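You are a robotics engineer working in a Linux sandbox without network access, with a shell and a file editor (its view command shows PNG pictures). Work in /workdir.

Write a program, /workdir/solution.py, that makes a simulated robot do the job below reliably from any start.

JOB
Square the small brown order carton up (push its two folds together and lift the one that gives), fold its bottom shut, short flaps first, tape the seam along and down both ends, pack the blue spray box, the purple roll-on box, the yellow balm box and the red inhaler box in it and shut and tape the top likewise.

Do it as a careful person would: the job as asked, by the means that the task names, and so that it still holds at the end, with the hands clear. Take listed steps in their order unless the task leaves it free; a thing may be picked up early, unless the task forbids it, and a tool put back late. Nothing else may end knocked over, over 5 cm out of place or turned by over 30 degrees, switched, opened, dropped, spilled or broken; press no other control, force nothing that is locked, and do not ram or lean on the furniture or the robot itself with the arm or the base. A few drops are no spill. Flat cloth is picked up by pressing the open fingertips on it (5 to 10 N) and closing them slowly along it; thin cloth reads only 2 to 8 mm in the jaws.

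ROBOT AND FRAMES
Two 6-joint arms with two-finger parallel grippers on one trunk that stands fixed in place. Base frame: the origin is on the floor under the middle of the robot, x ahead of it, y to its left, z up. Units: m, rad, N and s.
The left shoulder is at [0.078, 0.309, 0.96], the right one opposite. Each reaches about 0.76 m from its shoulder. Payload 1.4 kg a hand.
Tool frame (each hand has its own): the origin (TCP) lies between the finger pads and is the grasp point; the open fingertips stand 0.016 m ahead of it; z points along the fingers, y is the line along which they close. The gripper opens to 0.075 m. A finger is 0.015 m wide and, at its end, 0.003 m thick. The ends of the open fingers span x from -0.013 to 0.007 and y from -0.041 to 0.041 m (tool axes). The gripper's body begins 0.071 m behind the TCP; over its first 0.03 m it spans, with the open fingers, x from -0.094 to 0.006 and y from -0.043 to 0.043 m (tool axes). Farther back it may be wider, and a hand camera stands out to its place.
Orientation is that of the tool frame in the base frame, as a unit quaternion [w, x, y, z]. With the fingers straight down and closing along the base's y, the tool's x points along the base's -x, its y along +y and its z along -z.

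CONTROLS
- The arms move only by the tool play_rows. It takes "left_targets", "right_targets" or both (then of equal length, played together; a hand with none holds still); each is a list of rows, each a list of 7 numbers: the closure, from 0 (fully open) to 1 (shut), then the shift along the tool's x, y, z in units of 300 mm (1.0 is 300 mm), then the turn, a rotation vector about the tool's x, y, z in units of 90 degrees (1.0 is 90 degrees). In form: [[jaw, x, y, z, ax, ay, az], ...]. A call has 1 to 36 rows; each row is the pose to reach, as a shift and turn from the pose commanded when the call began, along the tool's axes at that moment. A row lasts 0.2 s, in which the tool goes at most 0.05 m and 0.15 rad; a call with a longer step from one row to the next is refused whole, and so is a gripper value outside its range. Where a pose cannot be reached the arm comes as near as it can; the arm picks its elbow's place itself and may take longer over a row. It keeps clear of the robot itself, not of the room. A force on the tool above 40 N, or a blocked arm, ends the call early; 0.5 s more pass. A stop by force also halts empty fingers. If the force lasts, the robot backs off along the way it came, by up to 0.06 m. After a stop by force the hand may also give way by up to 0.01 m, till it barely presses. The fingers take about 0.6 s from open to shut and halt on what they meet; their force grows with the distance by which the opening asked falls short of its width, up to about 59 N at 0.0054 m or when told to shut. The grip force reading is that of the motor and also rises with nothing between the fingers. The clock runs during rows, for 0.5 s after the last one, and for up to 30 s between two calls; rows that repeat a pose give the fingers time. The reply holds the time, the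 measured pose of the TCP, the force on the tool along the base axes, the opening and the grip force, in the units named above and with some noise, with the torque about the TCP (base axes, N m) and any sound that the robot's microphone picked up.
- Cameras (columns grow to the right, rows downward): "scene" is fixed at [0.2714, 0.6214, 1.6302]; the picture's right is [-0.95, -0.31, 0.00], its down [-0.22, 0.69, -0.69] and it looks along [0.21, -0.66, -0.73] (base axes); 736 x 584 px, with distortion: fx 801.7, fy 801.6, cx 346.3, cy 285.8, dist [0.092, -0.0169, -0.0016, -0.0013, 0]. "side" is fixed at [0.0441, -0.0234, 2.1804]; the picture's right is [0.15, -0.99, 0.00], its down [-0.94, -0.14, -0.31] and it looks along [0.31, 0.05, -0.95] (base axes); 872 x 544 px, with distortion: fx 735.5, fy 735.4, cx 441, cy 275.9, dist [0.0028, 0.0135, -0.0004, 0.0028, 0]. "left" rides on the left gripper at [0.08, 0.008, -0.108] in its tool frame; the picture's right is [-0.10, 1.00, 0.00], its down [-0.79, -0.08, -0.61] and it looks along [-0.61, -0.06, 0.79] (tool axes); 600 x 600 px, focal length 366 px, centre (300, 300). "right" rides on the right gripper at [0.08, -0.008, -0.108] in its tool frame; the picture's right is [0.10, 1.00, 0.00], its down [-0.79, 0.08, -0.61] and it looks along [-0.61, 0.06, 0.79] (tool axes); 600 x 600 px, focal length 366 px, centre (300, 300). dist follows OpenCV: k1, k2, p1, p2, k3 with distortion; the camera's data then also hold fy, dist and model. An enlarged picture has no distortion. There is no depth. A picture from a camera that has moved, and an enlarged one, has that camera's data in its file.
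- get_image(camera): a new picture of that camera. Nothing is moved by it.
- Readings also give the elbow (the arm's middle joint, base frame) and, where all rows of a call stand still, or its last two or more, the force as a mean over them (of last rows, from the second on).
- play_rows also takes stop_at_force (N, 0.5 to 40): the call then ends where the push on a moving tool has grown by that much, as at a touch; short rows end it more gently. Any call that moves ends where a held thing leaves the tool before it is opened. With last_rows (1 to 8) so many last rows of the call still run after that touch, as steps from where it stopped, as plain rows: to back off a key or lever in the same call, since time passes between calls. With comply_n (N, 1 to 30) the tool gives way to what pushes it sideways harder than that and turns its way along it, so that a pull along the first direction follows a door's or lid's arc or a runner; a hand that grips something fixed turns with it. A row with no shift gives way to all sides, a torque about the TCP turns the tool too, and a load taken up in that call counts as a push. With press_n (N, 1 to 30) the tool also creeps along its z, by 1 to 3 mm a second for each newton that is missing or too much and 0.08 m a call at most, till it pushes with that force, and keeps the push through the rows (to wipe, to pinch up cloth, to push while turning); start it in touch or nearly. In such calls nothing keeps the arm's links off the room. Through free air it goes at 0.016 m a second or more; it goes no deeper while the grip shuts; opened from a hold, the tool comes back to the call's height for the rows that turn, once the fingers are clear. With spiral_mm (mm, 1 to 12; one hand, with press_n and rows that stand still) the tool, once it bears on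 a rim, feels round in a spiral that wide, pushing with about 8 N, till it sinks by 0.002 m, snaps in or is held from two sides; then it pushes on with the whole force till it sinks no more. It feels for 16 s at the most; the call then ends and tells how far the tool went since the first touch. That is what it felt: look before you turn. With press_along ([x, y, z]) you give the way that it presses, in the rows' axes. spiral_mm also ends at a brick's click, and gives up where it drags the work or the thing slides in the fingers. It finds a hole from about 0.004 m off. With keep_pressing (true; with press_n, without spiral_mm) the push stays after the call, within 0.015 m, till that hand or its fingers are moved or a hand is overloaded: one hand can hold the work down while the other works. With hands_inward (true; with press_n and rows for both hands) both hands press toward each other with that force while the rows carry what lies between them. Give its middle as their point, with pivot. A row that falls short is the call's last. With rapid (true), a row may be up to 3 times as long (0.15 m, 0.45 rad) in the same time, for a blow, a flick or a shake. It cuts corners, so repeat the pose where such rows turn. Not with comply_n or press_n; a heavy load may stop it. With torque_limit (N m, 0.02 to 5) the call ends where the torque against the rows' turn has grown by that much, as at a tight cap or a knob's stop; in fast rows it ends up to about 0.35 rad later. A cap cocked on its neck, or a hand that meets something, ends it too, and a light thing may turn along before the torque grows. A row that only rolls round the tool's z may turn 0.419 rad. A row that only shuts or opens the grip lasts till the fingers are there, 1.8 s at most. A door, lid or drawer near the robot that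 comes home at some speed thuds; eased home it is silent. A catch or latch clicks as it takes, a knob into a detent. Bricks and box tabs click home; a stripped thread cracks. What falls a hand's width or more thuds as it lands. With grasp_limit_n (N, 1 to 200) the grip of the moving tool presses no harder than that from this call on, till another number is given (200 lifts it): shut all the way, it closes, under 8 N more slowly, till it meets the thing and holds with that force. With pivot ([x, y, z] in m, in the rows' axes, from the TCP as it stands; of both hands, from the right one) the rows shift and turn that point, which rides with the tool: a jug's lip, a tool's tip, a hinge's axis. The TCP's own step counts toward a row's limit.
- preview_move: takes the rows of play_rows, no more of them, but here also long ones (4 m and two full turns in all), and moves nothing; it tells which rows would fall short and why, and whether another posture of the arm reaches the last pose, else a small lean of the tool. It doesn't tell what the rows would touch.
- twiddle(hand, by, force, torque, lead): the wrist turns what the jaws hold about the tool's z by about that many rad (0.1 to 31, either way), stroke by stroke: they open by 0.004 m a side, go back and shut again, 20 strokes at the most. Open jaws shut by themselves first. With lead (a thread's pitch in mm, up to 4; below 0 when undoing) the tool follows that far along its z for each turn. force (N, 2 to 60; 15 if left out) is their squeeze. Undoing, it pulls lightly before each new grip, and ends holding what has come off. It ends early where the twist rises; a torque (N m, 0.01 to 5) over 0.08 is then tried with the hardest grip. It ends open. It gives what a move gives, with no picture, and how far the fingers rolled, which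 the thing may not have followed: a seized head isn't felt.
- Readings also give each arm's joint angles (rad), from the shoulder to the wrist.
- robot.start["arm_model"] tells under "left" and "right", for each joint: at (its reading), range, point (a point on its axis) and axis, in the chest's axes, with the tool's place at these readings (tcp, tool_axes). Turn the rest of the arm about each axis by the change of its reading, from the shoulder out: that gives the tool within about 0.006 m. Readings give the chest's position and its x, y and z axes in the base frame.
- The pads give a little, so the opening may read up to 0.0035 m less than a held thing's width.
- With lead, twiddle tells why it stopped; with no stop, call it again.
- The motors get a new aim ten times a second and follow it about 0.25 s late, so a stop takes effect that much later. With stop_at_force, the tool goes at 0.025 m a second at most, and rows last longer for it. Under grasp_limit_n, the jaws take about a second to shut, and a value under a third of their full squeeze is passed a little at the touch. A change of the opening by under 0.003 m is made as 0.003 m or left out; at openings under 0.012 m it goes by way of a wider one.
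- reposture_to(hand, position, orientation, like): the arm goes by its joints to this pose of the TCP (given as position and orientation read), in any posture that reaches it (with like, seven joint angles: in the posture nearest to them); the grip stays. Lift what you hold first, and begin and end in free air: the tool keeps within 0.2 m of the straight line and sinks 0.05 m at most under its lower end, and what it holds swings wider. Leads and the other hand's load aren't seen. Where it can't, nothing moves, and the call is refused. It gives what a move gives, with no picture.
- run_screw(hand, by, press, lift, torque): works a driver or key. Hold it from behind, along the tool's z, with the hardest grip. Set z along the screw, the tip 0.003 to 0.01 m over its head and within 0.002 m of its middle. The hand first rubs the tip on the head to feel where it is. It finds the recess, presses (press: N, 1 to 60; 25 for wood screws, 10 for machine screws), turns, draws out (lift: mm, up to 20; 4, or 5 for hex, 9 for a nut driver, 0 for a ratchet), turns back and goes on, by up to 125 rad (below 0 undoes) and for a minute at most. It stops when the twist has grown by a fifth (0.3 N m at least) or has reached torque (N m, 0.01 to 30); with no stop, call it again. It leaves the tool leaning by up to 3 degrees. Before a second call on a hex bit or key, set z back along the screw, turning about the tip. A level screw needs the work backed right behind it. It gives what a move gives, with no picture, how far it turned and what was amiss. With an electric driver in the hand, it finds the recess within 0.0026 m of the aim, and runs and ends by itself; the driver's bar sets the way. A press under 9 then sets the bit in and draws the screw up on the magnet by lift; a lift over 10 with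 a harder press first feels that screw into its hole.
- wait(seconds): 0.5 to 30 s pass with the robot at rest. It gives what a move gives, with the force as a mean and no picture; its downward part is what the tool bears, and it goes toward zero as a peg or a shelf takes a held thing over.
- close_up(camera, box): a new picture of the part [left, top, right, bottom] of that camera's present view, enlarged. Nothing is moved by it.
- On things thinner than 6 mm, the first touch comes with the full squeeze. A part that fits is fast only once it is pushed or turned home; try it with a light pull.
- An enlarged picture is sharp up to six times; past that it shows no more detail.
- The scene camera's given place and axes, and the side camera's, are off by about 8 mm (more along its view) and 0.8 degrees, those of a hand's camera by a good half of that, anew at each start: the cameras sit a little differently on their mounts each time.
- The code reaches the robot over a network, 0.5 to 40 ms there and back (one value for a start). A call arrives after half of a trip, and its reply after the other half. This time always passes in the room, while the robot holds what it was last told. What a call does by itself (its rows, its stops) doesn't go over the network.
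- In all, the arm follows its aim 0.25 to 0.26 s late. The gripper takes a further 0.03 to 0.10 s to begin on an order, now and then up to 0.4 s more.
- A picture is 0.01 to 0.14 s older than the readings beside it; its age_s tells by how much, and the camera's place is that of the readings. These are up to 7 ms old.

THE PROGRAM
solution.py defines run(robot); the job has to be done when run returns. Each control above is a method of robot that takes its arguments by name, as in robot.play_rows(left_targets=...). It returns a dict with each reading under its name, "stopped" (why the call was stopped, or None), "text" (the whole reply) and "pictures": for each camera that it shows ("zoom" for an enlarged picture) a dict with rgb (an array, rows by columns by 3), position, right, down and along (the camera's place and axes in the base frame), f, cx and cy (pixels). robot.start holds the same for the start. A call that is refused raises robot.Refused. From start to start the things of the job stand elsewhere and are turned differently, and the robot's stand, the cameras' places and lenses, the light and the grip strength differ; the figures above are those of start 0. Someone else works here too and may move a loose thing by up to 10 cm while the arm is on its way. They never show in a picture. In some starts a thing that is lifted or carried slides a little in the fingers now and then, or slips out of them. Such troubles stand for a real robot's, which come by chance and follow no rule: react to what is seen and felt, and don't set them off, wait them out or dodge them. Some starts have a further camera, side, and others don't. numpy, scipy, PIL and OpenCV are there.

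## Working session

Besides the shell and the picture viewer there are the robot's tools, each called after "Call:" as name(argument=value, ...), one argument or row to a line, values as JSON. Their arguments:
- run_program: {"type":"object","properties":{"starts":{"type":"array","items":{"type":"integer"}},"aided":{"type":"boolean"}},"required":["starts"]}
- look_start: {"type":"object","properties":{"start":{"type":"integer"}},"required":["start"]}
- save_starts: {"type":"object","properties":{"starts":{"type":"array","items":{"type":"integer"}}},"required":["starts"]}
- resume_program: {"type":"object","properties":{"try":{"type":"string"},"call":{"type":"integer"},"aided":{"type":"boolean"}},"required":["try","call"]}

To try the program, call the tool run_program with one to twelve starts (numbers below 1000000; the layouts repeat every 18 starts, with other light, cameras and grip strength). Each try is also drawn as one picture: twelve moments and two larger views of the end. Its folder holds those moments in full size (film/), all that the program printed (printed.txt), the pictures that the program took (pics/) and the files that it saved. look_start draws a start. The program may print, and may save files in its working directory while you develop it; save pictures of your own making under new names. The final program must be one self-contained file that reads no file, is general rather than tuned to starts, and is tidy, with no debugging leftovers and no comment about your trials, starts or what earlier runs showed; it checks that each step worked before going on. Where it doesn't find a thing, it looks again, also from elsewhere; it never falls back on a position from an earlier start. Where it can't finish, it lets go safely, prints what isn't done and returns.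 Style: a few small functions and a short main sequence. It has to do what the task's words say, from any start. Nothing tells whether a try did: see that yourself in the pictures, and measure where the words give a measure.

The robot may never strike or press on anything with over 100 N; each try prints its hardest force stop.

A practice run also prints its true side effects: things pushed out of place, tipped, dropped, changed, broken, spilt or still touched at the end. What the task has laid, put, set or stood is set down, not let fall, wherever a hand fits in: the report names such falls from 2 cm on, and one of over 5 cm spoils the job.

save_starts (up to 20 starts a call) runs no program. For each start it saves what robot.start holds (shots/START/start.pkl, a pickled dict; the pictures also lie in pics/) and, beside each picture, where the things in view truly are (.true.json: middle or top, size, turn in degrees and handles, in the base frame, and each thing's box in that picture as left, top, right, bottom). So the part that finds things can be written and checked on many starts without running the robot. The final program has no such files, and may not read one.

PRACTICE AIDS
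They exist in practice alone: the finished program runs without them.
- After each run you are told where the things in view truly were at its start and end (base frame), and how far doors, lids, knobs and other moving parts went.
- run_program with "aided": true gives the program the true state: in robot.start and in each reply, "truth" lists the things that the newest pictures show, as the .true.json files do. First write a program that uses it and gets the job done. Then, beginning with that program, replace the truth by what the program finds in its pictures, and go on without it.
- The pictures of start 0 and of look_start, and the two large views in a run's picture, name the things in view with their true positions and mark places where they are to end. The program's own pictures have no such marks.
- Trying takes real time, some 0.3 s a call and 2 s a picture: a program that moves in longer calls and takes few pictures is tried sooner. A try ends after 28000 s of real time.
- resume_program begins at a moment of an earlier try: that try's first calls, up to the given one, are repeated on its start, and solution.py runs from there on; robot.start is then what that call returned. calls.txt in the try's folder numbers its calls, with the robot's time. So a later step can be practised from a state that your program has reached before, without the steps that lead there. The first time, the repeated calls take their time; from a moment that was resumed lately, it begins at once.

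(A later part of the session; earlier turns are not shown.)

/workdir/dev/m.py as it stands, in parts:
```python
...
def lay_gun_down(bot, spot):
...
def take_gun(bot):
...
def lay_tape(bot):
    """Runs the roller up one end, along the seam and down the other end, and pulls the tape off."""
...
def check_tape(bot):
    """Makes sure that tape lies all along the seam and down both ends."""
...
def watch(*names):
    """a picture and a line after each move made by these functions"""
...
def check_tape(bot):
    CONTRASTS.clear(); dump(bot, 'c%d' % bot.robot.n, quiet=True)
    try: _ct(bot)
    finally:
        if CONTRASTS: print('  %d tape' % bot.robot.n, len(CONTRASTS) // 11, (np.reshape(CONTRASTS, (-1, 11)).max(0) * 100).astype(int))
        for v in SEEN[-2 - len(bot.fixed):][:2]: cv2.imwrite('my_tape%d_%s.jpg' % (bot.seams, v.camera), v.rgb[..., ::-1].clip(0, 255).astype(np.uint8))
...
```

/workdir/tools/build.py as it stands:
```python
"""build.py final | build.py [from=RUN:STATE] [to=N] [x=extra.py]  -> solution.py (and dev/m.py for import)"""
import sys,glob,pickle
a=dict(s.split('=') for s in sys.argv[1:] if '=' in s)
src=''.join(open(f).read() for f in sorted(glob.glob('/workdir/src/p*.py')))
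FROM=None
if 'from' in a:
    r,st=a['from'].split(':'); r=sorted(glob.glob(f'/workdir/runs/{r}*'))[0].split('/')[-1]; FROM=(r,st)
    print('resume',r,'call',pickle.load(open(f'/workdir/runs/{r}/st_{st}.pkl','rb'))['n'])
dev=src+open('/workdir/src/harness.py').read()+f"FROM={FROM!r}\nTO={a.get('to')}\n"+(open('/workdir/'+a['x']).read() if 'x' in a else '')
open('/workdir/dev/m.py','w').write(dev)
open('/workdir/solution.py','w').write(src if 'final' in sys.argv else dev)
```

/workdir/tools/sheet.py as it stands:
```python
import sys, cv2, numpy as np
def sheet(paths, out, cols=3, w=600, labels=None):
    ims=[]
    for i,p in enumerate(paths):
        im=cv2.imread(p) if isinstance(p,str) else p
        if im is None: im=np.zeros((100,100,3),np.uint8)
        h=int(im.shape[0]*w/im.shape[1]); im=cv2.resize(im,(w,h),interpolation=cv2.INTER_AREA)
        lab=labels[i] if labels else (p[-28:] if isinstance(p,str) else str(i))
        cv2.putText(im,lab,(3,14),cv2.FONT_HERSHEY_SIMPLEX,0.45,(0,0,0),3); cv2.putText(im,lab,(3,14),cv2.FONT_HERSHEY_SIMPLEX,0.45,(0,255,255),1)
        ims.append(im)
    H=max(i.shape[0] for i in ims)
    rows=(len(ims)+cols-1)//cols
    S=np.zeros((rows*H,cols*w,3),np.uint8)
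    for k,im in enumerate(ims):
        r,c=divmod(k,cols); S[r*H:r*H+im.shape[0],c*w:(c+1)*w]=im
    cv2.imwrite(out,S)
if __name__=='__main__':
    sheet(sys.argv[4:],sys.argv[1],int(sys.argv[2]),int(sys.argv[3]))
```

View /workdir/runs/116_start4/film.png

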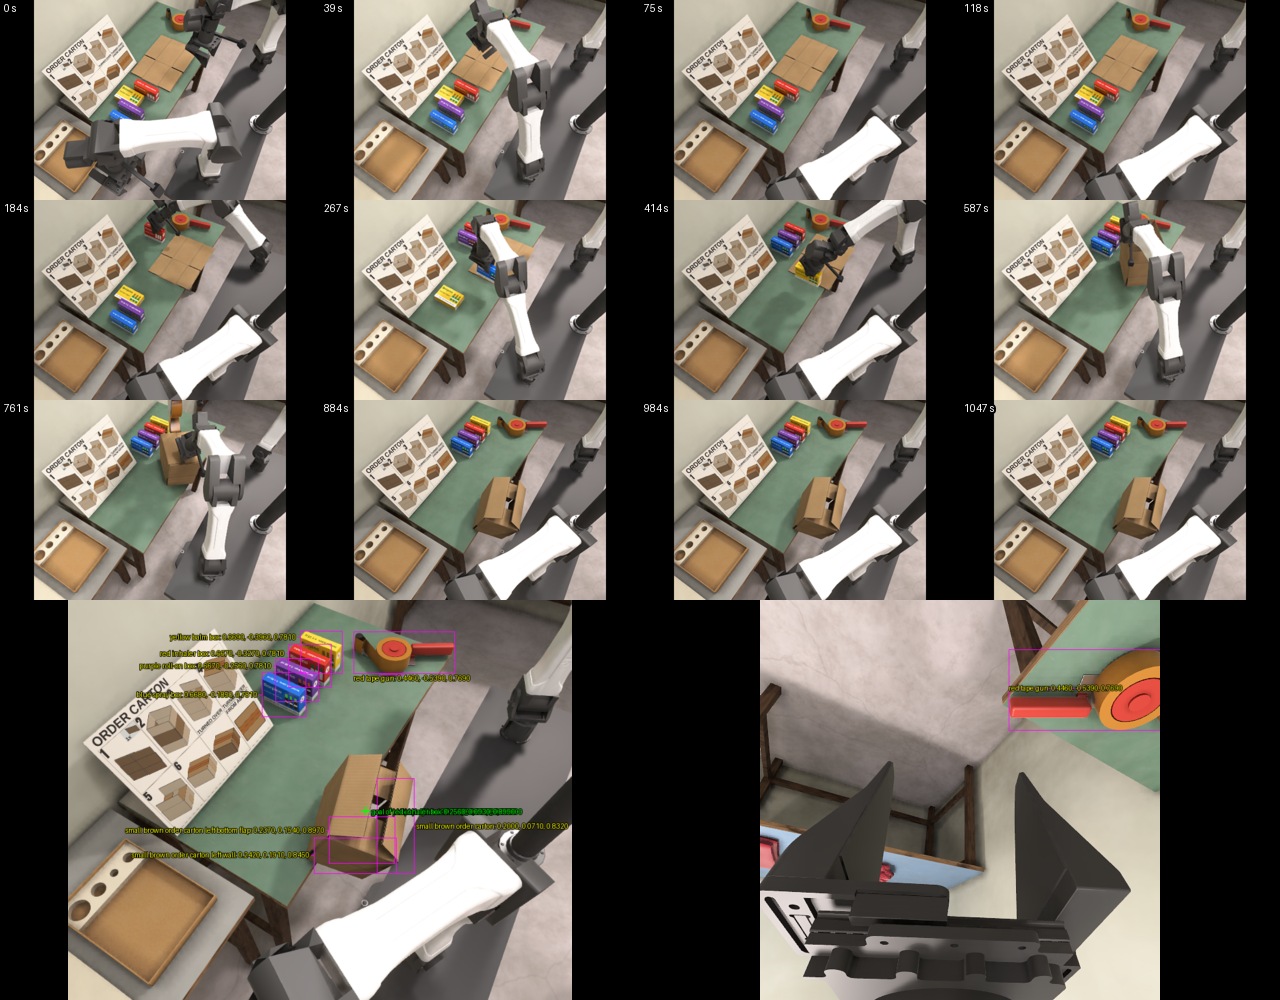

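```bash
cd /workdir; cat src/p8_tape.py
```

```text
# ---------------------------------------------------------------------------- the tape gun

GUN_MIDDLE, GUN_PLAN = np.array([0.025, -0.005, 0]), (0.31, 0.125)
GUN_BALLS = np.concatenate([[np.r_[ROLL + 0.028 * way(angle), 0.03] for angle in range(0, 360, 60)],
                            chain([-0.14, -0.017, 0, 0.019], [-0.03, -0.017, 0, 0.019], 5),
                            chain([0.128, -0.037, -0.011, 0.018], [0.128, -0.037, 0.011, 0.018], 2)])
GUN_LOAD, GUN_JAWS = (GUN_BALLS, GUN_MIDDLE, 4), 0.045


def gun_grip(heading, lean, along=-0.06):
    return pose([along, HANDLE[1], -0.006], facing(heading, 90 - lean))


WORK_GRIP = gun_grip(180, 0)
SHIFT_GRIPS = [gun_grip(0, lean, along) for lean, along in ((22, -0.06), (32, -0.06), (42, -0.06), (50, -0.06), (16, -0.053))]


def best_gun_grip(bot, grips, *spots):
    """The first of the grips that serves well at all spots, if any does."""
    options = np.array([on_table(spot, GUN_LEVEL + lift) for spot in spots for lift in (0, 0.05)]) @ np.array(grips)[:, None]
    scores = bot.right.rate(options, ignore=('gun',), opening=GUN_JAWS)
    return next((grip for grip, score in zip(grips, scores) if score > 0.004), None)


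def track_gun(bot, *arms):
    spot = bot.places['gun']
    search_gun(bot, [bot.look(arm) for arm in arms] + bot.look_fixed(on_table(spot, GUN_LEVEL)[:3, 3], 0.25), spot)


def holds_gun(bot):
    return abs(bot.right.reading('opening') - 0.024) < 0.008


def pick_gun(bot, grip):
    """Grips and lifts the tape gun; false if it is not where it was."""
    right, start = bot.right, bot.places['gun']
    hover(right, on_table(start, GUN_LEVEL) @ grip, GUN_JAWS)
    track_gun(bot, right)
    if not near_spot(bot.places['gun'], start, 0.012, 5):
        return False
    T = on_table(bot.places['gun'], GUN_LEVEL) @ grip
    right.move(right.raised(T, 0.045))
    right.settle()
    right.move(T, step=0.008)
    right.settle(rounds=2)
    right.set_jaws(0, grasp_limit_n=200)
    check(holds_gun(bot), 'the tape gun was not gripped')
    del bot.obstacles['gun']
    right.held = 'gun'
    right.bear(grip, *GUN_LOAD)
    right.move(shifted(T, 0.01 * Z), step=0.004)
    right.move(right.raised(T, 0.05), right.raised(T, 0.11), step=0.015)
    return True


def lay_gun_down(bot, spot):
    right, T = bot.right, on_table(spot, GUN_LEVEL) @ bot.right.grip
    right.travel(right.raised(T, 0.11))
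    right.move(right.raised(T, 0.05), shifted(T, 0.015 * Z), step=0.012)
    right.settle(rounds=1)
    right.move(T, step=0.003)
    let_go(right, GUN_JAWS)
    bot.places['gun'], bot.obstacles['gun'] = spot, gun_bulk(on_table(spot, GUN_LEVEL))
    right.move(right.raised(T, 0.045), right.raised(T, 0.09), step=0.015)
    track_gun(bot, right)


def parking_spots(bot):
    """Where the gun is out of the way and the wrist can turn far enough for the working grip."""
    spots = np.array([spot_of(pose(bot.right.shoulder + r * way(azimuth), turn(Z, azimuth + swing)) @ pose(-WORK_GRIP[:3, 3]))
                      for r in np.arange(0.26, 0.45, 0.03) for azimuth in range(-105, -15, 4) for swing in (73, 80, 90)])
    gap, inside = footing(bot, spots, GUN_PLAN, ('gun',))
    apart = np.linalg.norm((spots - work_spot(bot))[:, :2], axis=1)
    return spots[np.argsort(-np.minimum(gap, 0.04) - 5 * np.minimum(inside - 0.1, 0) - 0.1 * np.minimum(apart, 0.36))][:40]


def shift_gun(bot, goals):
    """Carries the gun to the first goal that one grip will do for."""
    grips = ((goal, best_gun_grip(bot, SHIFT_GRIPS, bot.places['gun'], goal)) for goal in goals)
    goal, grip = next((found for found in grips if found[1] is not None), (None, None))
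    check(grip is not None, 'there is no way to move the tape gun')
    if pick_gun(bot, grip):
        bot.places.setdefault('home', bot.places['gun'])
        lay_gun_down(bot, goal)


def take_gun(bot):
    for _ in range(5):
        if best_gun_grip(bot, [WORK_GRIP], bot.places['gun']) is None:
            shift_gun(bot, (spot for spot in parking_spots(bot) if best_gun_grip(bot, [WORK_GRIP], spot) is not None))
        elif pick_gun(bot, WORK_GRIP):
            bot.places.setdefault('home', bot.places['gun'])
            return
    raise Trouble('the tape gun could not be taken')


def return_gun(bot):
    for _ in range(4):
        if near_spot(bot.places['gun'], bot.places['home'], 0.02, 10):
            return
        shift_gun(bot, [bot.places['home'] + [0, 0, swing] for swing in (0, -5, 5)])
    raise Trouble('the tape gun is not back in its place')


# ---------------------------------------------------------------------------- taping

END, CREST = LONG / 2 + CARD + 0.012, TOP + CARD / 2 + 0.012    # where the roller's middle runs
TAPE_END = TOP - 0.047


def gun_pose(x, z, tilt):
    """The gun in the carton's frame, with its roller at x and z and its handle tilt above level."""
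    R = np.column_stack([-X, Z, Y]) @ turn(Z, -tilt)
    return pose([x, 0, z] - R @ ROLLER, R)


def gauge_gun(bot):
    check(holds_gun(bot), 'the tape gun has slipped out of the fingers')
    bot.right.bear(gauge(bot.right, gun_shape(np.eye(4)), ('orange', 'red'), bot.left), *GUN_LOAD)


def roll(bot, K, x, z, tilt, force, bearing=None, counter=None, **how):
    """Takes the roller to x and z, where it pushes with force; the left hand may push with counter.

    If it bears on the carton along an axis, its place along the others is corrected.
    """
    pushes = {bot.right: (K[:3, :3] @ force, at(inverse(bot.right.grip), ROLLER))}
    if counter is not None:
        pushes[bot.left] = (K[:3, :3] @ counter, TIP)
    bot.move({arm: [K @ gun_pose(x, z, tilt) @ bot.right.grip] * (arm is bot.right) for arm in pushes}, pushes=pushes,
             **{'step': 0.005, 'angle': 2, **how})
    if bearing is not None:
        bot.right.settle(ignore=[K[:3, :3] @ bearing], rounds=2, tolerance=0.004)


def hold_far_flap(bot, K):
    """The left fingertips steady the carton beside the tape's way."""
    left = bot.left
    tools = [facing(heading, pitch, spin) for heading in (150, 142, 135, 128, 120)
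             for pitch, spin in ((50, 0), (50, -60), (45, -90), (35, -90))]
    choices = list(itertools.product((0.01, 0.025, 0.04, 0.055, -0.02), (-0.052, -0.06), [R for R in tools if takes_hold(-R[2])]))
    holds = [K @ tip_at([x, y, TOP + CARD / 2], R, meeting_point(-R[2])) for x, y, R in choices]
    way_on = joined([gun_bulk(K @ gun_pose(*place)) for place in ((0, CREST, 78), (0.085, CREST, 42), (END, TOP, 40), (END, TAPE_END, 38))])
    crowding = np.maximum(0.07 - gap_to_shape(left.balls(left.solve(holds)[0])[:, :16], way_on), 0)
    costs = 0.2 * crowding + [0.03 * abs(x) + 0.1 * abs(y) + 0.005 * R[2, 2] for x, y, R in choices]
    with supposing(bot, gun=way_on):
        above, hold = left.choose([[shifted(T, 0.025 * Z), T] for T in holds], costs, ignore=('carton',), opening=0)
    left.travel(above, 0)
    left.move(shifted(hold, 0.008 * Z), step=0.008)
    left.settle(rounds=2)
    left.press(-12 * Z, hold, step=0.004)


def lay_tape(bot):
    """Runs the roller up one end, along the seam and down the other end, and pulls the tape off."""
    left, right = bot.arms
    right.travel(standing_pose(bot) @ gun_pose(-END - 0.035, CREST + 0.02, 83) @ bot.right.grip)
    track_carton(bot, left, loose=3)
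    K = standing_pose(bot)
    gauge_gun(bot)
    roll(bot, K, -END - 0.012, TAPE_END, 83, 0 * X, step=0.012)
    right.settle()
    roll(bot, K, -END, TAPE_END, 83, [7, 0, 0], X, [-3.5, 0, -14])
    roll(bot, K, -END, TOP - 0.01, 83, [7, 0, 1.5], X)
    roll(bot, K, -END, TOP, 83, [2, 0, 1.5], None, [-1, 0, -12])
    roll(bot, K, -END + 0.004, CREST - 0.002, 83, [1.5, 0, 0])
    roll(bot, K, -0.095, CREST, 82, [1.5, 0, -3], Z)
    for x in (-0.088, -0.05, -0.018):
        roll(bot, K, x, CREST, 82, [1.5, 0, -10], Z)
    left.press(0 * Z)
    left.move_by(K[:3, :3] @ [0.03, 0, 0.03], step=0.01)
    hold_far_flap(bot, K)
    for x, tilt in ((0.025, 65), (0.06, 51), (0.088, 40)):
        roll(bot, K, x, CREST, tilt, [1.5, 0, -10], Z)
    roll(bot, K, 0.096, CREST, 38, [1.5, 0, -3], Z)
    roll(bot, K, END, CREST - 0.003, 37, [1.5, 0, -1])
    roll(bot, K, END, TOP - 0.008, 37, [-1, 0, -1.5], X)
    roll(bot, K, END, TOP - 0.012, 37, [-6, 0, -1.5], None, [3.5, 0, -14])
    roll(bot, K, END, TAPE_END, 36, [-6, 0, -1.5])
    roll(bot, K, END, TAPE_END, 36, 0 * X, None, [0, 0, -12])
    roll(bot, K, END + 0.04, TAPE_END, 42, 0 * X)
    left.press(0 * Z)
    bot.move({arm: [arm.raised(arm.goal, 0.06)] for arm in bot.arms}, step=0.012)
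    rest(left)


def tape_contrast(view, T):
    """How much stronger the colour is at a frame on the carton than beside it, if the view shows that."""
    points = at(T, np.array(list(itertools.product((-0.004, 0, 0.004), (-0.05, -0.04, -0.01, 0, 0.01, 0.04, 0.05), [0]))))
    if not view.shows(points).all() or unit(view.place[:3, 3] - T[:3, 3]) @ T[:3, 2] < 0.25:
        return -1
    rgb = view.sample(view.rgb, view.project(points)).reshape(3, 7, 3)
    saturation = 1 - rgb.min(-1) / (rgb.max(-1) + 1)
    return np.median(saturation[:, 2:5]) - np.median(saturation[:, [0, 1, 5, 6]])


def check_tape(bot):
    """Makes sure that tape lies all along the seam and down both ends."""
    patches = [pose([x, 0, TOP + CARD / 2]) for x in np.linspace(-0.088, 0.088, 7)]
    patches += [pose([side * (LONG / 2 + CARD), 0, TOP - drop], turn(Y, 90 * side)) for side in (-1, 1) for drop in (0.015, 0.035)]
    best, last = np.full(len(patches), -1.0), dict.fromkeys(bot.arms)
    for _ in range(3):
        for arm in bot.arms:
            heading = bot.places['carton'][2] + 90 - 90 * arm.side
            last[arm] = look_at(arm, at(standing_pose(bot), [-0.07 * arm.side, 0, TOP]), last[arm], distances=(0.22, 0.45),
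                                slopes=(22, 55), headings=(heading - 50, heading + 50))
        views = list(last.values()) + bot.look_fixed(at(standing_pose(bot), TOP * Z), 0.25)
        check(accept_carton(bot, fit_carton(bot, bot.places['carton'], [90] * 4, views, 0.015, 2)), 'the flaps are not shut')
        best = np.max([best] + [[tape_contrast(view, standing_pose(bot) @ T) for T in patches] for view in views], 0)
        if best.min() > 0.08:
            return
    raise Trouble('the tape does not lie all along the seam and down both ends')


def shut_and_tape(bot):
    stand_up(bot)
    fold_flaps(bot)
    take_gun(bot)
    lay_tape(bot)
    lay_gun_down(bot, bot.places['gun'])
    check_tape(bot)
    bot.seams += 1
```

```bash
cd /workdir; sed -n 28,45p runs/116_start4/log.txt | cut -c1-220; ls runs/116_start4 runs/116_start4/film; sed -n 490,560p runs/116_start4/calls.txt | cut -c1-210
```

```text
  422 carton [  0.427  -0.17  131.873] fold 87 [-1. 95.  1. 93.] err [ 3.  1. -0.]  90 lbf97 lw87 rbf98 rw87 q 0.91 [98, 114, 123]
  442 carton [  0.429  -0.166 131.662] fold 87 [90. 89. -0. 86.] err [ 3.  1. -0.]  90 bbf90 btf3 lbf90 lw87 rbf90 rw87 q 0.91 [69, 118, 130]
== state c465 call 465 t=698
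  469 gun at [ 0.553 -0.519 10.619] err [4. 2. 1.]
  488 gun at [ 0.435 -0.542 32.582] err [3. 1. 2.]
  492 gun at [ 0.435 -0.542 31.816] err [3. 1. 1.]
  505 carton [  0.429  -0.164 131.457] fold 88 [88. 89. 90. 86.] err [3. 2. 0.]  90 bbf90 fbf90 lbf90 lw88 rbf90 rw88 q 0.85 [93, 72, 145]
  509 gauge [ 3. -0. -3.] [ 0.5 -2.2 -0.9]  roller true[-144.    3.   23.] own[-151.   -2.   22.] g85
   NOTE 537 ['heard: snap']
== state c559 call 559 t=825
  569 gun at [ 0.45  -0.538 31.638] err [4. 1. 1.]
!! call 575 shut_and_tape:2369 check_tape:2789 check_tape:2356
Trouble: the flaps are not shut
!! call 614 take_stock:2547 find_carton:1864
Trouble: the carton is not clearly seen
!! call 652 take_stock:2547 find_carton:1864
Trouble: the carton is not clearly seen
FAILED at call 652 run:2667 Trouble('gave up')
runs/116_start4:
calls.txt
film
film.png
log.txt
my_tape0_left.jpg
my_tape0_right.jpg
pics
printed.txt
solution.py
st_1.pkl
st_2.pkl
st_3.pkl
st_4.pkl
st_5.pkl
st_6.pkl
st_c103.pkl
st_c127.pkl
st_c152.pkl
st_c177.pkl
st_c200.pkl
st_c221.pkl
st_c246.pkl
st_c270.pkl
st_c293.pkl
st_c465.pkl
st_c559.pkl
st_c569.pkl
st_c575.pkl
st_c614.pkl
st_c652.pkl
st_fail.pkl
st_q575.pkl
st_q642.pkl
views_c575.pkl
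views_c614.pkl
views_c652.pkl
views_cal.pkl
views_fail.pkl
views_q575.pkl
views_q642.pkl
views_survey.pkl

runs/116_start4/film:
00_0s.png
01_39s.png
02_75s.png
03_118s.png
04_184s.png
05_267s.png
06_414s.png
07_587s.png
08_761s.png
09_884s.png
10_984s.png
11_1047s.png
490 729.5 s get_image
491 729.5 s close_up
492 729.5 s close_up
493 731.0 s play_rows
494 731.7 s play_rows
495 732.4 s play_rows
496 733.1 s play_rows
497 734.8 s play_rows
498 735.5 s play_rows
499 736.6 s play_rows
500 737.7 s play_rows
501 739.7 s play_rows
502 747.0 s play_rows
503 747.0 s get_image
504 747.1 s close_up
505 747.1 s close_up
506 747.5 s get_image
507 747.6 s get_image
508 747.6 s close_up
509 747.6 s close_up
510 750.6 s play_rows
511 751.3 s play_rows
512 752.0 s play_rows
513 752.8 s play_rows
514 754.4 s play_rows
515 755.3 s play_rows
516 757.8 s play_rows
517 759.1 s play_rows
518 760.6 s play_rows
519 762.6 s play_rows
520 763.3 s play_rows
521 764.0 s play_rows
522 765.3 s play_rows
523 766.0 s play_rows
524 766.9 s play_rows
525 769.4 s play_rows
526 770.1 s play_rows
527 770.9 s play_rows
528 773.2 s play_rows
529 773.9 s play_rows
530 774.7 s play_rows
531 775.8 s play_rows
532 777.4 s play_rows
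533 780.5 s play_rows
534 781.7 s play_rows
535 782.4 s play_rows
536 783.7 s play_rows
537 788.8 s play_rows
538 789.9 s play_rows
539 790.8 s play_rows
540 795.1 s play_rows
541 796.0 s play_rows
542 796.7 s play_rows
543 800.2 s play_rows
544 800.9 s play_rows
545 801.6 s play_rows
546 803.2 s play_rows
547 803.9 s play_rows
548 804.6 s play_rows
549 806.5 s play_rows
550 808.2 s play_rows
551 808.9 s play_rows
552 809.6 s play_rows
553 810.8 s play_rows
554 813.3 s play_rows
555 814.4 s play_rows
556 816.5 s play_rows
557 817.6 s play_rows
558 819.5 s play_rows
559 825.2 s play_rows
560 833.7 s play_rows
```

```bash
cd /workdir; cat src/harness.py
```

```text
# ======================= development harness =======================
import pickle, time, traceback, sys, os
np.set_printoptions(precision=3, suppress=True, linewidth=200)
TR, NOW, SEEN = {}, {}, []
import builtins
QUIET = False
def print(*a, **k):
    if not QUIET: return builtins.print(*a, **k)
    with open('log.txt', 'a') as f: builtins.print(*a, **k, file=f)
    if a and str(a[0]).startswith(('Trouble', 'FAILED', '!!')): builtins.print(' '.join(map(str, a))[:150])
class Spy:
    def __init__(s, robot, n=0): s.r, s.n, s.start, s.Refused = robot, n, robot.start, robot.Refused; s.note(robot.start)
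    def note(s, r):
        if r.get('truth'):
            NOW.clear(); NOW.update({t['name'].replace('small brown order ', '').replace('carton ', ''): t for t in r['truth']}); TR.update(NOW)
    def __getattr__(s, name):
        def f(**kw):
            r = getattr(s.r, name)(**kw); s.n += 1; s.note(r)
            extra = [l[:150] for l in r['text'].split('\n') if name in ('play_rows', 'wait') and not l.startswith(('t:', 'left_', 'right_', 'chest', 'stops so far', 'left joints allow', 'right joints allow', 'truth', 'heard: rip'))]
            if extra: print('   NOTE', s.n, extra)
            return r
        return f
def lite(v):
    v = pickle.loads(pickle.dumps(vars(v))); v['masks'] = {}; v['rgb'] = v['rgb'].clip(0, 255).round().astype(np.uint8); return v
def unlite(d):
    v = View.__new__(View); vars(v).update(d); v.rgb = v.rgb.astype(np.float32); return v
def dump(bot, name, quiet=False, **kw):
    d = {k: v for k, v in vars(bot).items() if k not in ('robot', 'readings', 'arms', 'left', 'right', 'fixed')}
    pickle.dump(dict(bot=d, arms=[{k: v for k, v in vars(a).items() if k != 'bot'} for a in bot.arms], fixed={k: lite(v) for k, v in bot.fixed.items()}, n=bot.robot.n, tr=TR, kw=kw,
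                     readings={k: v for k, v in bot.readings.items() if k not in ('pictures', 'truth')}), open(f'st_{name}.pkl', 'wb'))
    if not quiet: print('== state', name, 'call', bot.robot.n, 't=%.0f' % bot.readings['t'])
def restore(robot, path):
    d = pickle.load(open(path, 'rb')); bot = Bot.__new__(Bot); vars(bot).update(d['bot']); TR.update(d['tr']); bot.robot = Spy(robot, d['n']) if robot else None; bot.readings = d['readings']
    bot.arms = bot.left, bot.right = Arm.__new__(Arm), Arm.__new__(Arm)
    for a, s in zip(bot.arms, d['arms']): vars(a).update({'held': None, **s}); a.bot = bot
    bot.fixed = {k: unlite(v) for k, v in d['fixed'].items()}; bot.kw = d['kw']
    for k, v in dict(squeezes={}, lying=True, upright=False, packed=[], seams=int(d['bot'].get('upright', 0))).items(): vars(bot).setdefault(k, v)
    if 'grip' in vars(bot): bot.right.grip = bot.grip
    return bot
def overlay(view, shape, place=None, col=(255, 0, 0), im=None):
    im = view.rgb[..., ::-1].clip(0, 255).astype(np.uint8).copy() if im is None else im
    for p in outline(shape, view, view.place if place is None else place, None, 0.004)[2]: cv2.circle(im, (int(round(p[0])), int(round(p[1]))), 1, col, -1)
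    return im
def flaps():
    c = NOW.get('carton', {})
    return 'T %s yaw %s tilt %s ' % (c.get('centre'), c.get('yaw'), c.get('tilt')) + ' '.join('%s%.0f' % (''.join(w[0] for w in k.split()), v['now']) for k, v in sorted(NOW.items()) if 'now' in v and abs(v['now']) > 2.5 and k != 'back wall')
def show(bot, tag='', arms=None):
    print(bot.robot.n, tag, ' | '.join('%s e%s%s F%s op%.1f' % (a.name[0], (d[:3] * 1000).round(0), np.degrees(d[3:]).round(0), a.reading('contact_force').round(0), a.reading('opening') * 1000) for a in arms or bot.arms for d in [difference(a.goal, a.place)]).replace('. ', ' ').replace('.]', ']').replace('  ', ' '))
def snap(bot, tag, target, radius=0.18, save=True):
    views = bot.look_fixed(np.asarray(target), radius); show(bot, tag); print('     ', flaps())
    if save:
        for v in views: cv2.imwrite(f'my_{bot.robot.n:04d}_{tag}_{v.camera}.jpg', v.rgb[..., ::-1].clip(0, 255).astype(np.uint8))
_view = Bot.view
def _logged(self, *a):
    v = _view(self, *a); SEEN.append(v); v.n = self.robot.n; v.truth = dict(NOW); del SEEN[:-20]; return v
Bot.view = _logged
def keep_views(name, count):
    pickle.dump([lite(v) for v in SEEN[-count:]], open(f'views_{name}.pkl', 'wb'))
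AFTER = {}
def where(): return ' '.join(f'{f.name}:{f.lineno}' for f in traceback.extract_tb(sys.exc_info()[2]) if f.name not in ('h', 'g', 'check', 'noted', 'move'))
def noting(step):
    def noted(bot):
        try: step(bot)
        except Exception: print('!! call', bot.robot.n, where()); keep_views('c%d' % bot.robot.n, 6); dump(bot, 'c%d' % bot.robot.n, quiet=True); raise
    return noted
free_hands, take_stock = noting(free_hands), noting(take_stock)
TRIES = 3
def run(robot):
    global BOT
    first = 0
    if FROM: bot = restore(robot, '/workdir/runs/%s/st_%s.pkl' % FROM); first = int(FROM[1]) if FROM[1].isdigit() else len(STEPS)
    else: bot = Bot(Spy(robot))
    BOT = bot
    if FROM:
        off = [np.linalg.norm(a.reading('position') - robot.start[a.name + '_position']) for a in bot.arms]
        if max(off) > 0.002:
            print('!! replay diverged', np.round(off, 3)); bot.readings = robot.start
            for a in bot.arms: a.restart(); a.confirm()
    try:
        for k, (name, step) in list(enumerate(STEPS))[first:TO]:
            t, c = time.time(), time.process_time(); check(attempt(bot, noting(step), TRIES), 'gave up')
            if step.__name__ in AFTER: AFTER[step.__name__](bot)
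            dump(bot, str(k + 1), quiet=True); print('== %d %s: call %d t=%.0f real %.0f cpu %.0f' % (k + 1, name, bot.robot.n, bot.readings['t'], time.time() - t, time.process_time() - c))
        if 'extra' in globals(): extra(bot)
        elif k == len(STEPS) - 1: free_hands(bot)
    except Exception:
        print('FAILED at call', bot.robot.n, where(), repr(sys.exc_info()[1])[:300]); keep_views('fail', 10); dump(bot, 'fail')
def _cal(bot):
    k = TR.get('carton')
    if k: print('  carton err', (bot.places['carton'] - np.r_[(np.array(k['centre']) + 0.075 * way(k['yaw']))[:2], k['yaw']]) * [1000, 1000, 1])
    print('  fixed', list(bot.fixed), 'offs', *[np.degrees(a.offsets).round(1) for a in bot.arms])
def truth_errors(bot):
    for name, t in TR.items():
        key = 'gun' if name == 'red tape gun' else name.split()[0]
        if key in bot.places and ('box' in name or key in ('gun', 'leaflet')):
            e = bot.places[key] - np.r_[t['centre'][:2], t['yaw']]; print('  %s[%.0f %.0f %.0f]' % (key, e[0] * 1000, e[1] * 1000, wrap(e[2], 90)), '' if key not in bot.flat or bot.flat[key] == (t['centre'][2] < 0.77) else 'WRONG-FLAT', end='')
    print()
def _sur(bot):
    keep_views('survey', 8); print('  table', spot_of(bot.table), bot.table_size); truth_errors(bot)
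def _cal0(bot): keep_views('cal',20); _cal(bot)
AFTER.update(calibrate=_cal0, survey=_sur)

def logged(name):
    f = globals()[name]
    def g(bot, *a, **k):
        t = time.time(); r = f(bot, *a, **k); c = next((x for x in a if isinstance(x, str)), None)
        print(' ', bot.robot.n, name, *[x.name for x in a if isinstance(x, Arm)], c, c and bot.places[c], c and 'flat' * bot.flat[c], '%.0fs' % (time.time() - t)); dump(bot, 'c%d' % bot.robot.n, quiet=True); return r
    globals()[name] = g
for _n in ('carry_box', 'slide_box', 'tumble'): logged(_n)
AFTER.update(shift_carton_aside=_cal, store_boxes=truth_errors)

def after(name, f):
    g = globals()[name]
    def h(*a, **k):
        r = g(*a, **k); f(*a, **k); return r
    h.__name__ = name; globals()[name] = h
def _ly(bot, *a):
    k = NOW.get('carton') or TR.get('carton'); w = NOW.get('left wall') or NOW.get('right wall') or {}
    if k: print('  %d lying: fold %.1f (true %s) err' % (bot.robot.n, bot.fold, w.get('now')), ((spot_of(front_wall(bot)) - np.r_[k['centre'][:2], k['yaw']]) * [1000, 1000, 1]).round(0), 'at', bot.places['carton'])
after('track_lying_carton', _ly)

def true_carton():
    w = [NOW.get(k) for k in ('carton', 'back wall')]
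    if all(w): return np.r_[np.mean([k['centre'] for k in w], 0)[:2], w[0]['yaw']]
def _st(bot, *a, **k):
    t = true_carton()
    print('  %d carton' % bot.robot.n, bot.places['carton'], 'fold %.0f' % bot.fold, bot.flaps.round(0), t is not None and 'err %s' % (np.r_[(bot.places['carton'] - t)[:2] * 1000, wrap(bot.places['carton'][2] - t[2], 180)].round(0)), flaps().split('tilt')[1], 'q %.2f' % LASTFIT[0].quality, LASTFIT[0].hits)
after('track_carton', _st)
LASTFIT = [None]
def _acc(bot, fit):
    LASTFIT[0] = fit
    if fit.quality < 0.64: keep_views('q%d' % bot.robot.n, len(fit.views)); dump(bot, 'q%d' % bot.robot.n, quiet=True, x=fit.x, q=fit.quality)
after('accept_carton', _acc)

def watch(*names):
    """a picture and a line after each move made by these functions"""
    mv = Bot.move
    def move(bot, *a, **k):
        mv(bot, *a, **k); st = [f for f in traceback.extract_stack() if f.name in names]
        if st:
            tag = '%s_%d' % (st[-1].name[:12], st[-1].lineno); whole = bot.fixed['scene']; c = whole.project(np.r_[bot.places['carton'][:2], 0.88]); h = np.array([190, 150]); c = np.clip(c, h, np.array(whole.rgb.shape[1::-1]) - h)
            p = bot.robot.close_up(camera='scene', box=np.r_[c - h, c + h].astype(int).tolist())['pictures']['zoom']; cv2.imwrite(f'my_{bot.robot.n:04d}_{tag}.jpg', p['rgb'][..., ::-1])
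            t = true_carton(); e = '' if t is None else (np.r_[((t - bot.places['carton']) * [1, 1, 0] @ turn(Z, bot.places['carton'][2]))[:2] * 1000, wrap(t[2] - bot.places['carton'][2], 180)].round(0))
            R = turn(Z, bot.places['carton'][2])
            print(('%d %s ' % (bot.robot.n, tag) + ' '.join('%s%s' % (x.name[0], ((at(x.place, x.push[1]) - at(x.goal, x.push[1])) @ R * 1000).round(0)) for x in bot.arms if x in a[0] or x.busy) + ' c%s' % (e,) + flaps().split('tilt')[1] + (true_roller(bot) + felt(bot).split('res')[0] if len(bot.right.cargo) == len(GUN_BALLS) else '')).replace('. ', ' ').replace('.]', ']').replace('  ', ' ').replace('[ ', '[').replace('-0 ', '0 '))
    Bot.move = move

def true_roller(bot):
    t = NOW.get('red tape gun'); K = standing_pose(bot)
    if not t: return ''
    c, h = at(inverse(K), t['centre']), at(inverse(K), t['handles'][0]); e = h - c
    g = np.arctan2(e[2], e[0]) + np.radians(10.9); side = e[1] / np.linalg.norm(e)
    p = c + 0.1415 * np.array([-np.cos(g), -side, -np.sin(g)]) + 0.0505 * np.array([np.sin(g), 0, -np.cos(g)])
    own = at(inverse(K) @ bot.right.place @ inverse(bot.right.grip), ROLLER)
    return ' roller true%s own%s g%.0f' % (((p - CREST * Z) * 1000).round(0), ((own - CREST * Z) * 1000).round(0), np.degrees(g))
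def _gauge(bot):
    d = difference(WORK_GRIP, bot.right.grip); print('  %d gauge' % bot.robot.n, (d[:3] * 1000).round(0), np.degrees(d[3:]).round(1), true_roller(bot))
after('gauge_gun', _gauge)
def _gun(bot, *a):
    t = NOW.get('red tape gun')
    if t: print('  %d gun at' % bot.robot.n, bot.places['gun'], 'err', ((bot.places['gun'] - np.r_[t['centre'][:2], t['yaw']]) * [1000, 1000, 1]).round(0))
after('track_gun', _gun)
def mark(name): after(name, lambda bot, *a, **k: dump(bot, 'c%d' % bot.robot.n))
def felt(bot):
    """force on the roller (carton frame) from the joints' deflection, and what it leaves unexplained"""
    a = bot.right; q = a.joints; K = standing_pose(bot); T = a.place; R = T[:3, :3]; J = a.jacobian(q)
    own = Arm.__new__(Arm); vars(own).update(vars(a)); own.foot = np.eye(4)
    told = own.solve(a.command)[0]; tau = (told - np.delete(a.reading('joint angles'), 2) + DROOP - a.lead) * STIFFNESS
    f, p = a.weight; tau = tau - J.T @ np.r_[f, np.cross(R @ p, f)]
    r = R @ at(inverse(bot.right.grip), ROLLER); A = np.column_stack([J.T @ np.r_[e, np.cross(r, e)] for e in K[:3, :3].T]); w = 1 / (FRICTION * STIFFNESS)
    F = np.linalg.lstsq(A * w[:, None], tau * w, rcond=None)[0]
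    G = inverse(K) @ T @ inverse(bot.right.grip)
    return ' F%s res%s tilt%.0f trim%s' % (F.round(1), ((tau - A @ F) * w).round(0), np.degrees(np.arctan2(-G[2, 0], -G[0, 0])), (a.trim * 100).round(0))
def felt_tip(a, R0=np.eye(3)):
    """force that a hand puts on its push point, from the joints' deflection"""
    q = a.joints; T = a.place; R = T[:3, :3]; J = a.jacobian(q)
    own = Arm.__new__(Arm); vars(own).update(vars(a)); own.foot = np.eye(4)
    tau = (own.solve(a.command)[0] - np.delete(a.reading('joint angles'), 2) + DROOP - a.lead) * STIFFNESS
    f, p = a.weight; tau = tau - J.T @ np.r_[f, np.cross(R @ p, f)]
    r = R @ a.push[1]; A = np.column_stack([J.T @ np.r_[e, np.cross(r, e)] for e in R0.T]); w = 1 / (FRICTION * STIFFNESS)
    return np.linalg.lstsq(A * w[:, None], tau * w, rcond=None)[0].round(1)
def true_frame(bot):
    bot.robot.get_image(camera='scene'); w = dict(NOW)
    loc = {'carton': (0, 1), 'back wall': (0, -1), 'left wall': (1, 0), 'right wall': (-1, 0)}
    if 'side' in bot.fixed and sum(k in w for k in loc) < 3: bot.robot.get_image(camera='side'); w.update(NOW)
    have = [k for k in loc if k in w]
    if len(have) < 3: return None
    P = np.array([w[k]['centre'] for k in have]); Q = np.array([[loc[k][0] * 0.10175, loc[k][1] * 0.07675, 0] for k in have])
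    R = Rotation.align_vectors(P - P.mean(0), Q - Q.mean(0))[0].as_matrix()
    return pose(P.mean(0) - R @ Q.mean(0), R)
def short(s): return s.replace('. ', ' ').replace('.]', ']').replace('   ', ' ').replace('  ', ' ').replace('[ ', '[').replace('-0 ', '0 ')
def report(bot, tag):
    K = true_frame(bot)
    if K is None: print(bot.robot.n, tag, 'no frame'); return
    print(short('%d %s roll%.0f yaw%.0f z%.0f ' % (bot.robot.n, tag, np.degrees(np.arctan2(K[2, 1], K[2, 2])), heading_of(K[:3, 0]), 1000 * (K[2, 3] - TABLE)) + ' '.join('%s%s F%s' % (a.name[0], (at(inverse(K) @ a.place, TIP) * 1000).round(0), felt_tip(a, turn(Z, heading_of(K[:3, 0])))) for a in bot.arms)))

_tc, CONTRASTS = tape_contrast, []
def tape_contrast(view, T):
    CONTRASTS.append(_tc(view, T)); return CONTRASTS[-1]
_ct = check_tape
def check_tape(bot):
    CONTRASTS.clear(); dump(bot, 'c%d' % bot.robot.n, quiet=True)
    try: _ct(bot)
    finally:
        if CONTRASTS: print('  %d tape' % bot.robot.n, len(CONTRASTS) // 11, (np.reshape(CONTRASTS, (-1, 11)).max(0) * 100).astype(int))
        for v in SEEN[-2 - len(bot.fixed):][:2]: cv2.imwrite('my_tape%d_%s.jpg' % (bot.seams, v.camera), v.rgb[..., ::-1].clip(0, 255).astype(np.uint8))
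def _fc(bot): print('  %d found carton' % bot.robot.n, bot.places['carton'], 'lying' * bot.lying, 'fold %.0f' % bot.fold, bot.flaps.round(0), flaps())
after('find_carton', _fc)
mark('lay_tape'); mark('fold_flaps'); mark('lower_box')
```

```bash
cd /workdir; python3 tools/sheet.py v/a.png 3 480 runs/116_start0/my_tape0_right.jpg runs/116_start0/my_tape0_left.jpg runs/116_start0/my_tape1_right.jpg runs/116_start2/my_tape0_right.jpg runs/116_start13/my_tape0_right.jpg runs/116_start4/film/08_761s.png
```

```text
(no output)
```

View /workdir/v/a.png

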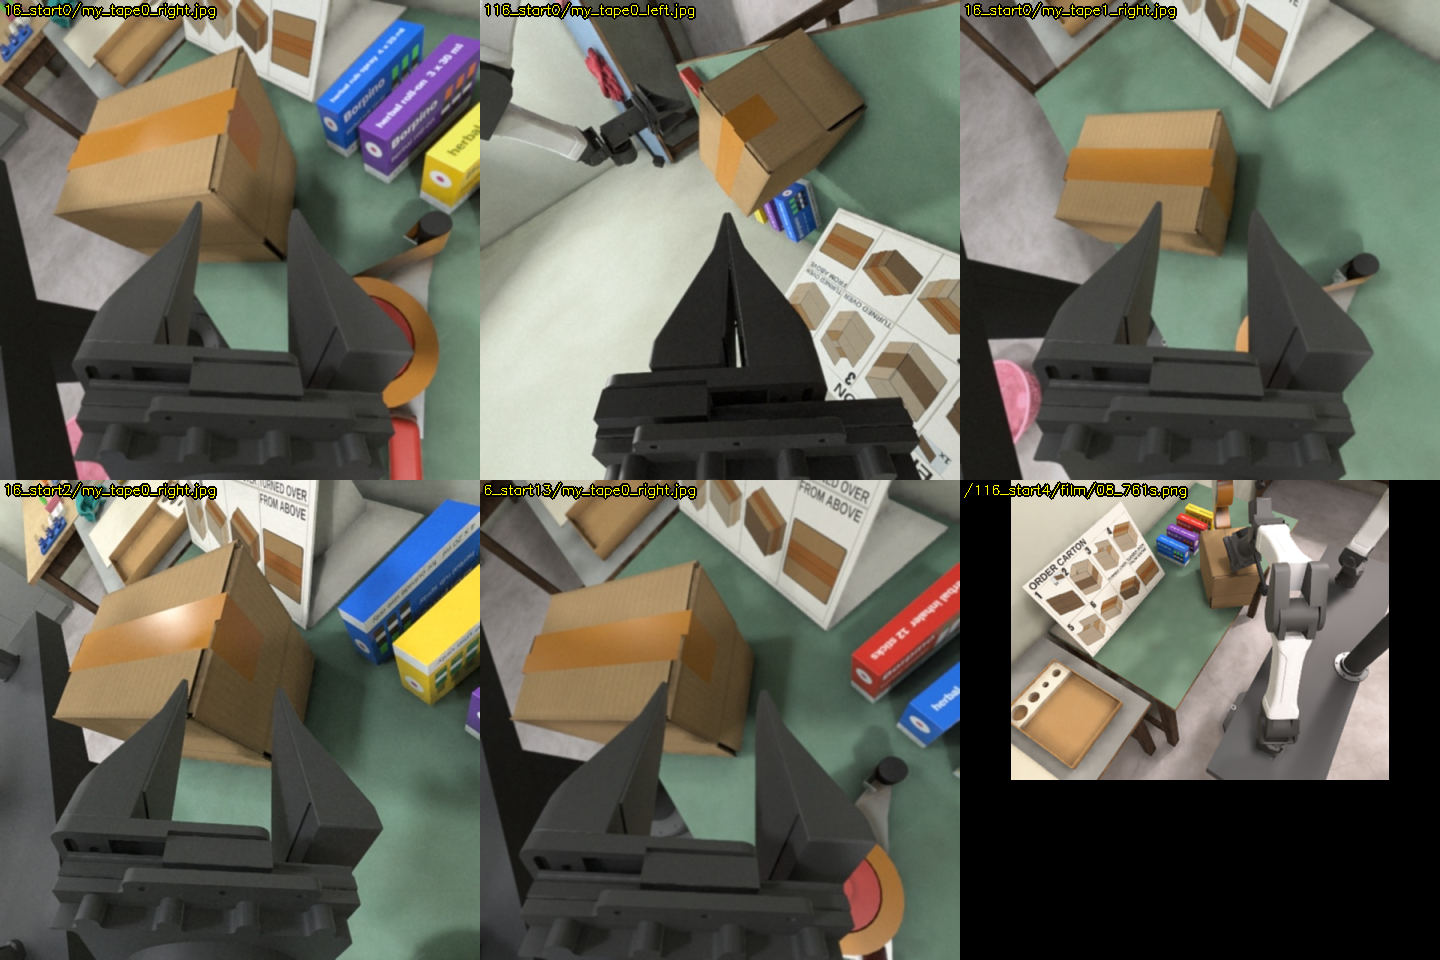

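```bash
cd /workdir; cat > x/t.py <<'E'
def extra(bot):
    take_gun(bot)
    watch('roll', 'hold_far_flap', 'lay_tape')
    lay_tape(bot)
    lay_gun_down(bot, bot.places['gun'])
    check_tape(bot)
E
python3 tools/build.py from=116_start4:c465 x=x/t.py
```

```text
resume 116_start4 call 465
```

Call:
resume_program(
  try="116_start4",
  call=465,
  aided=true,
)

```text
start 4: the program ran to its end; ended at 851 s after 137 calls; force stops 0; side effects: order carton is still touched; picture: runs/117_start4/film.png
truly, at the start (base frame, m): small brown order carton middle [0.51, -0.115, 0.742], turned -90.0 degrees; blue spray box middle [0.475, 0.265, 0.781], turned 0.0 degrees; small brown order carton inside top [0.463, -0.115, 0.818], turned -90.0 degrees; purple roll-on box middle [0.479, 0.197, 0.781], turned 0.0 degrees; yellow balm box middle [0.541, 0.129, 0.757], turned 0.0 degrees; red inhaler box middle [0.479, 0.061, 0.781], turned 0.0 degrees; small brown order carton left bottom flap middle [0.423, -0.09, 0.748], turned to 0.0 degrees (shut 90.0, open 0.0); small brown order carton front bottom flap middle [0.419, -0.115, 0.742], turned to 0.0 degrees (shut 90.0, open 0.0); small brown order carton back bottom flap middle [0.419, -0.265, 0.751], turned to 0.0 degrees (shut 90.0, open 0.0); small brown order carton left wall middle [0.51, -0.09, 0.748], turned to 2.0 degrees (shut 90.0, open 0.0); small brown order carton back wall middle [0.51, -0.265, 0.751], turned to 178.0 degrees (shut 90.0, open 0.0); small brown order carton left top flap middle [0.597, -0.09, 0.748], turned to 0.0 degrees (shut 90.0, open 0.0); small brown order carton front top flap middle [0.601, -0.115, 0.742], turned to 0.0 degrees (shut 90.0, open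 0.0)
truly, at the end (base frame, m): small brown order carton middle [0.198, 0.058, 0.824], turned -78.0 degrees; blue spray box middle [0.668, -0.185, 0.781], turned -1.0 degrees; small brown order carton inside top [0.25, 0.075, 0.896], turned -78.0 degrees; purple roll-on box middle [0.667, -0.256, 0.781], turned 0.0 degrees; yellow balm box middle [0.669, -0.396, 0.781], turned 1.0 degrees; red inhaler box middle [0.667, -0.327, 0.781], turned 0.0 degrees; small brown order carton back bottom flap middle [0.282, 0.086, 0.941], turned to 50.3 degrees (shut 90.0, open 0.0); small brown order carton left bottom flap middle [0.236, 0.137, 0.894], turned to 87.0 degrees (shut 90.0, open 0.0); small brown order carton front bottom flap middle [0.196, 0.065, 0.907], turned to 49.7 degrees (shut 90.0, open 0.0); small brown order carton back wall middle [0.337, 0.092, 0.88], turned to 90.1 degrees (shut 90.0, open 0.0); small brown order carton left wall middle [0.247, 0.175, 0.844], turned to 89.9 degrees (shut 90.0, open 0.0); small brown order carton right bottom flap middle [0.262, 0.013, 0.905], turned to 86.9 degrees (shut 90.0, open 0.0); small brown order carton right wall middle [0.289, -0.024, 0.86], turned to 89.9 degrees (shut 90.0, open 0.0); small brown order carton back top flap middle [0.371, 0.092, 0.795], turned to 1.0 degrees (shut 90.0, open 0.0); small brown order carton left top flap middle [0.28, 0.174, 0.762], turned to 1.3 degrees (shut 90.0, open 0.0); red tape gun middle [0.445, -0.538, 0.769], turned 31.0 degrees
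truly, parts that move: small brown order carton left bottom flap turns from 90 (shut) to 0 (open) degrees: 0 at the start, 0 to 105.4 on the way, 87 at the end; small brown order carton front bottom flap turns from 90 (shut) to 0 (open) degrees: 0 at the start, -0.8 to 90.3 on the way, 49.7 at the end; small brown order carton back bottom flap turns from 90 (shut) to 0 (open) degrees: 0 at the start, -1.9 to 90.3 on the way, 50.3 at the end; small brown order carton left wall turns from 90 (shut) to 0 (open) degrees: 2 at the start, 2 to 135 on the way, 89.9 at the end; small brown order carton back wall turns from 90 (shut) to 0 (open) degrees: 178 at the start, 45 to 178 on the way, 90.1 at the end; small brown order carton left top flap turns from 90 (shut) to 0 (open) degrees: 0 at the start, 0 to 2.5 on the way, 1.3 at the end; small brown order carton front top flap turns from 90 (shut) to 0 (open) degrees: 0 at the start, -2.8 to 2.1 on the way, -0.4 at the end; small brown order carton back top flap turns from 90 (shut) to 0 (open) degrees: 0 at the start, 0 to 3.9 on the way, 1 at the end
41 -2 -14] g73 F[9.3 -0.2 -4.7] 
545 lay_tape_2319 l[16 -9 0] r[84 36 -47] c[176 -20 -17] 88 bbf62 fbf64 lbf88 lw90 rbf88 rw90 roller true[71 43 -52] own[66 36 -47] g97 F[1.7 -0.3 -0.6] 
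548 hold_far_fla_2297 l[0 -2 2] r[100 41 -46] c[216  8 -22] 67 bbf51 fbf51 lbf87 lw90 rbf87 rw90 roller true[90 45 -50] own[82 41 -46] g100 F[0.3 -0.3 -1.4] 
551 hold_far_fla_2299 l[21 -7 -70] r[100 41 -46] c[216  8 -22] 67 bbf51 fbf51 lbf87 rbf87 rw90 roller true[90 45 -50] own[82 41 -46] g100 F[0.3 -0.3 -1.4] 
   NOTE 552 ['heard: snap']
553 roll_2278 l[23 -6 -72] r[83 58 -78] c[219  8 -23] 67 bbf51 fbf51 lbf87 rbf87 rw90 roller true[110 61 -86] own[108 58 -78] g79 F[0.5 -2.4 -4.1] 
557 roll_2278 l[24 -6 -73] r[8 37 -95] c[225 0 -20] 69 bbf51 fbf51 lbf87 rbf87 rw90 roller true[67 46 -99] own[68 37 -95] g54 F[1.4 0.7 1.3] 
561 roll_2278 l[24 -6 -74] r[-8 31 -87] c[250 -16 -25] 68 bbf55 fbf50 lbf88 lw90 rbf87 rw90 roller true[79 47 -91] own[80 31 -87] g45 F[1.4 0.2 0.5] 
565 roll_2278 l[24 -6 -74] r[-4  2 -56] c[268 -29 -25] 70 bbf52 fbf50 lbf87 lw90 rbf87 roller true[92 15 -61] own[92  2 -56] g39 F[0.5 0.4 1 ] 
569 roll_2278 l[24 -6 -75] r[-8  3 -44] c[268 -29 -25] 70 bbf51 fbf50 lbf87 lw90 rbf87 roller true[107 15 -50] own[107  3 -47] g37 F[1 0.9 1.2] 
571 roll_2278 l[24 -6 -75] r[-27 18 -34] c[268 -29 -25] 70 bbf52 fbf50 lbf87 lw90 rbf87 roller true[92 30 -60] own[89 18 -56] g35 F[-0.9 -1.3 -0.7] 
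575 roll_2278 l[38 -2 -82] r[-52 21 -7] c[268 -28 -25] 70 bbf51 fbf50 lbf87 lw90 rbf87 rw90 roller true[67 30 -38] own[64 21 -32] g34 F[-0.9 1  0.8] 
577 roll_2278 l[40 -1 -84] r[-63 32 -1] c[268 -28 -25] 70 bbf51 fbf50 lbf87 lw90 rbf87 roller true[50 42 -64] own[52 32 -61] g29 F[0.8 0.3 1.1] 
579 roll_2278 l[39 -2 -83] r[-33  7 -2] c[268 -29 -25] 70 bbf51 fbf50 lbf87 lw90 rbf87 roller true[81 20 -66] own[82  7 -62] g34 F[0.8 -0.9 -0.8] 
581 roll_2278 l[36 -2 -83] r[-30 -4  5] c[285 -38 -28] 69 bbf51 fbf50 lbf87 lw90 rbf87 roller true[125 10 -61] own[125 -4 -56] g42 F[1.2 0.7 -0.6] 
583 lay_tape_2330 l[9  3 -40] r[-30 -3  4] c[285 -38 -28] 69 bbf51 fbf50 lbf87 lw90 roller true[127 12 -62] own[125 -3 -57] g43 F[1.2 0.5 -0.5] 
585 lay_tape_2331 l[-3 -1 -11] r[-22 -6  0] c[285 -38 -28] 69 bbf51 fbf50 lbf87 lw90 roller true[134  9 -6] own[133 -6 -1] g43 F[0.3 0.3 -0.2] 
== state c586 call 586 t=828
  596 gun at [ 0.448 -0.537 32.087] err [3. 1. 1.]
FAILED at call 602 run:2670 extra:2803 check_tape:2789 check_tape:2356 Trouble('the flaps are not shut')
== state fail call 602 t=851
```

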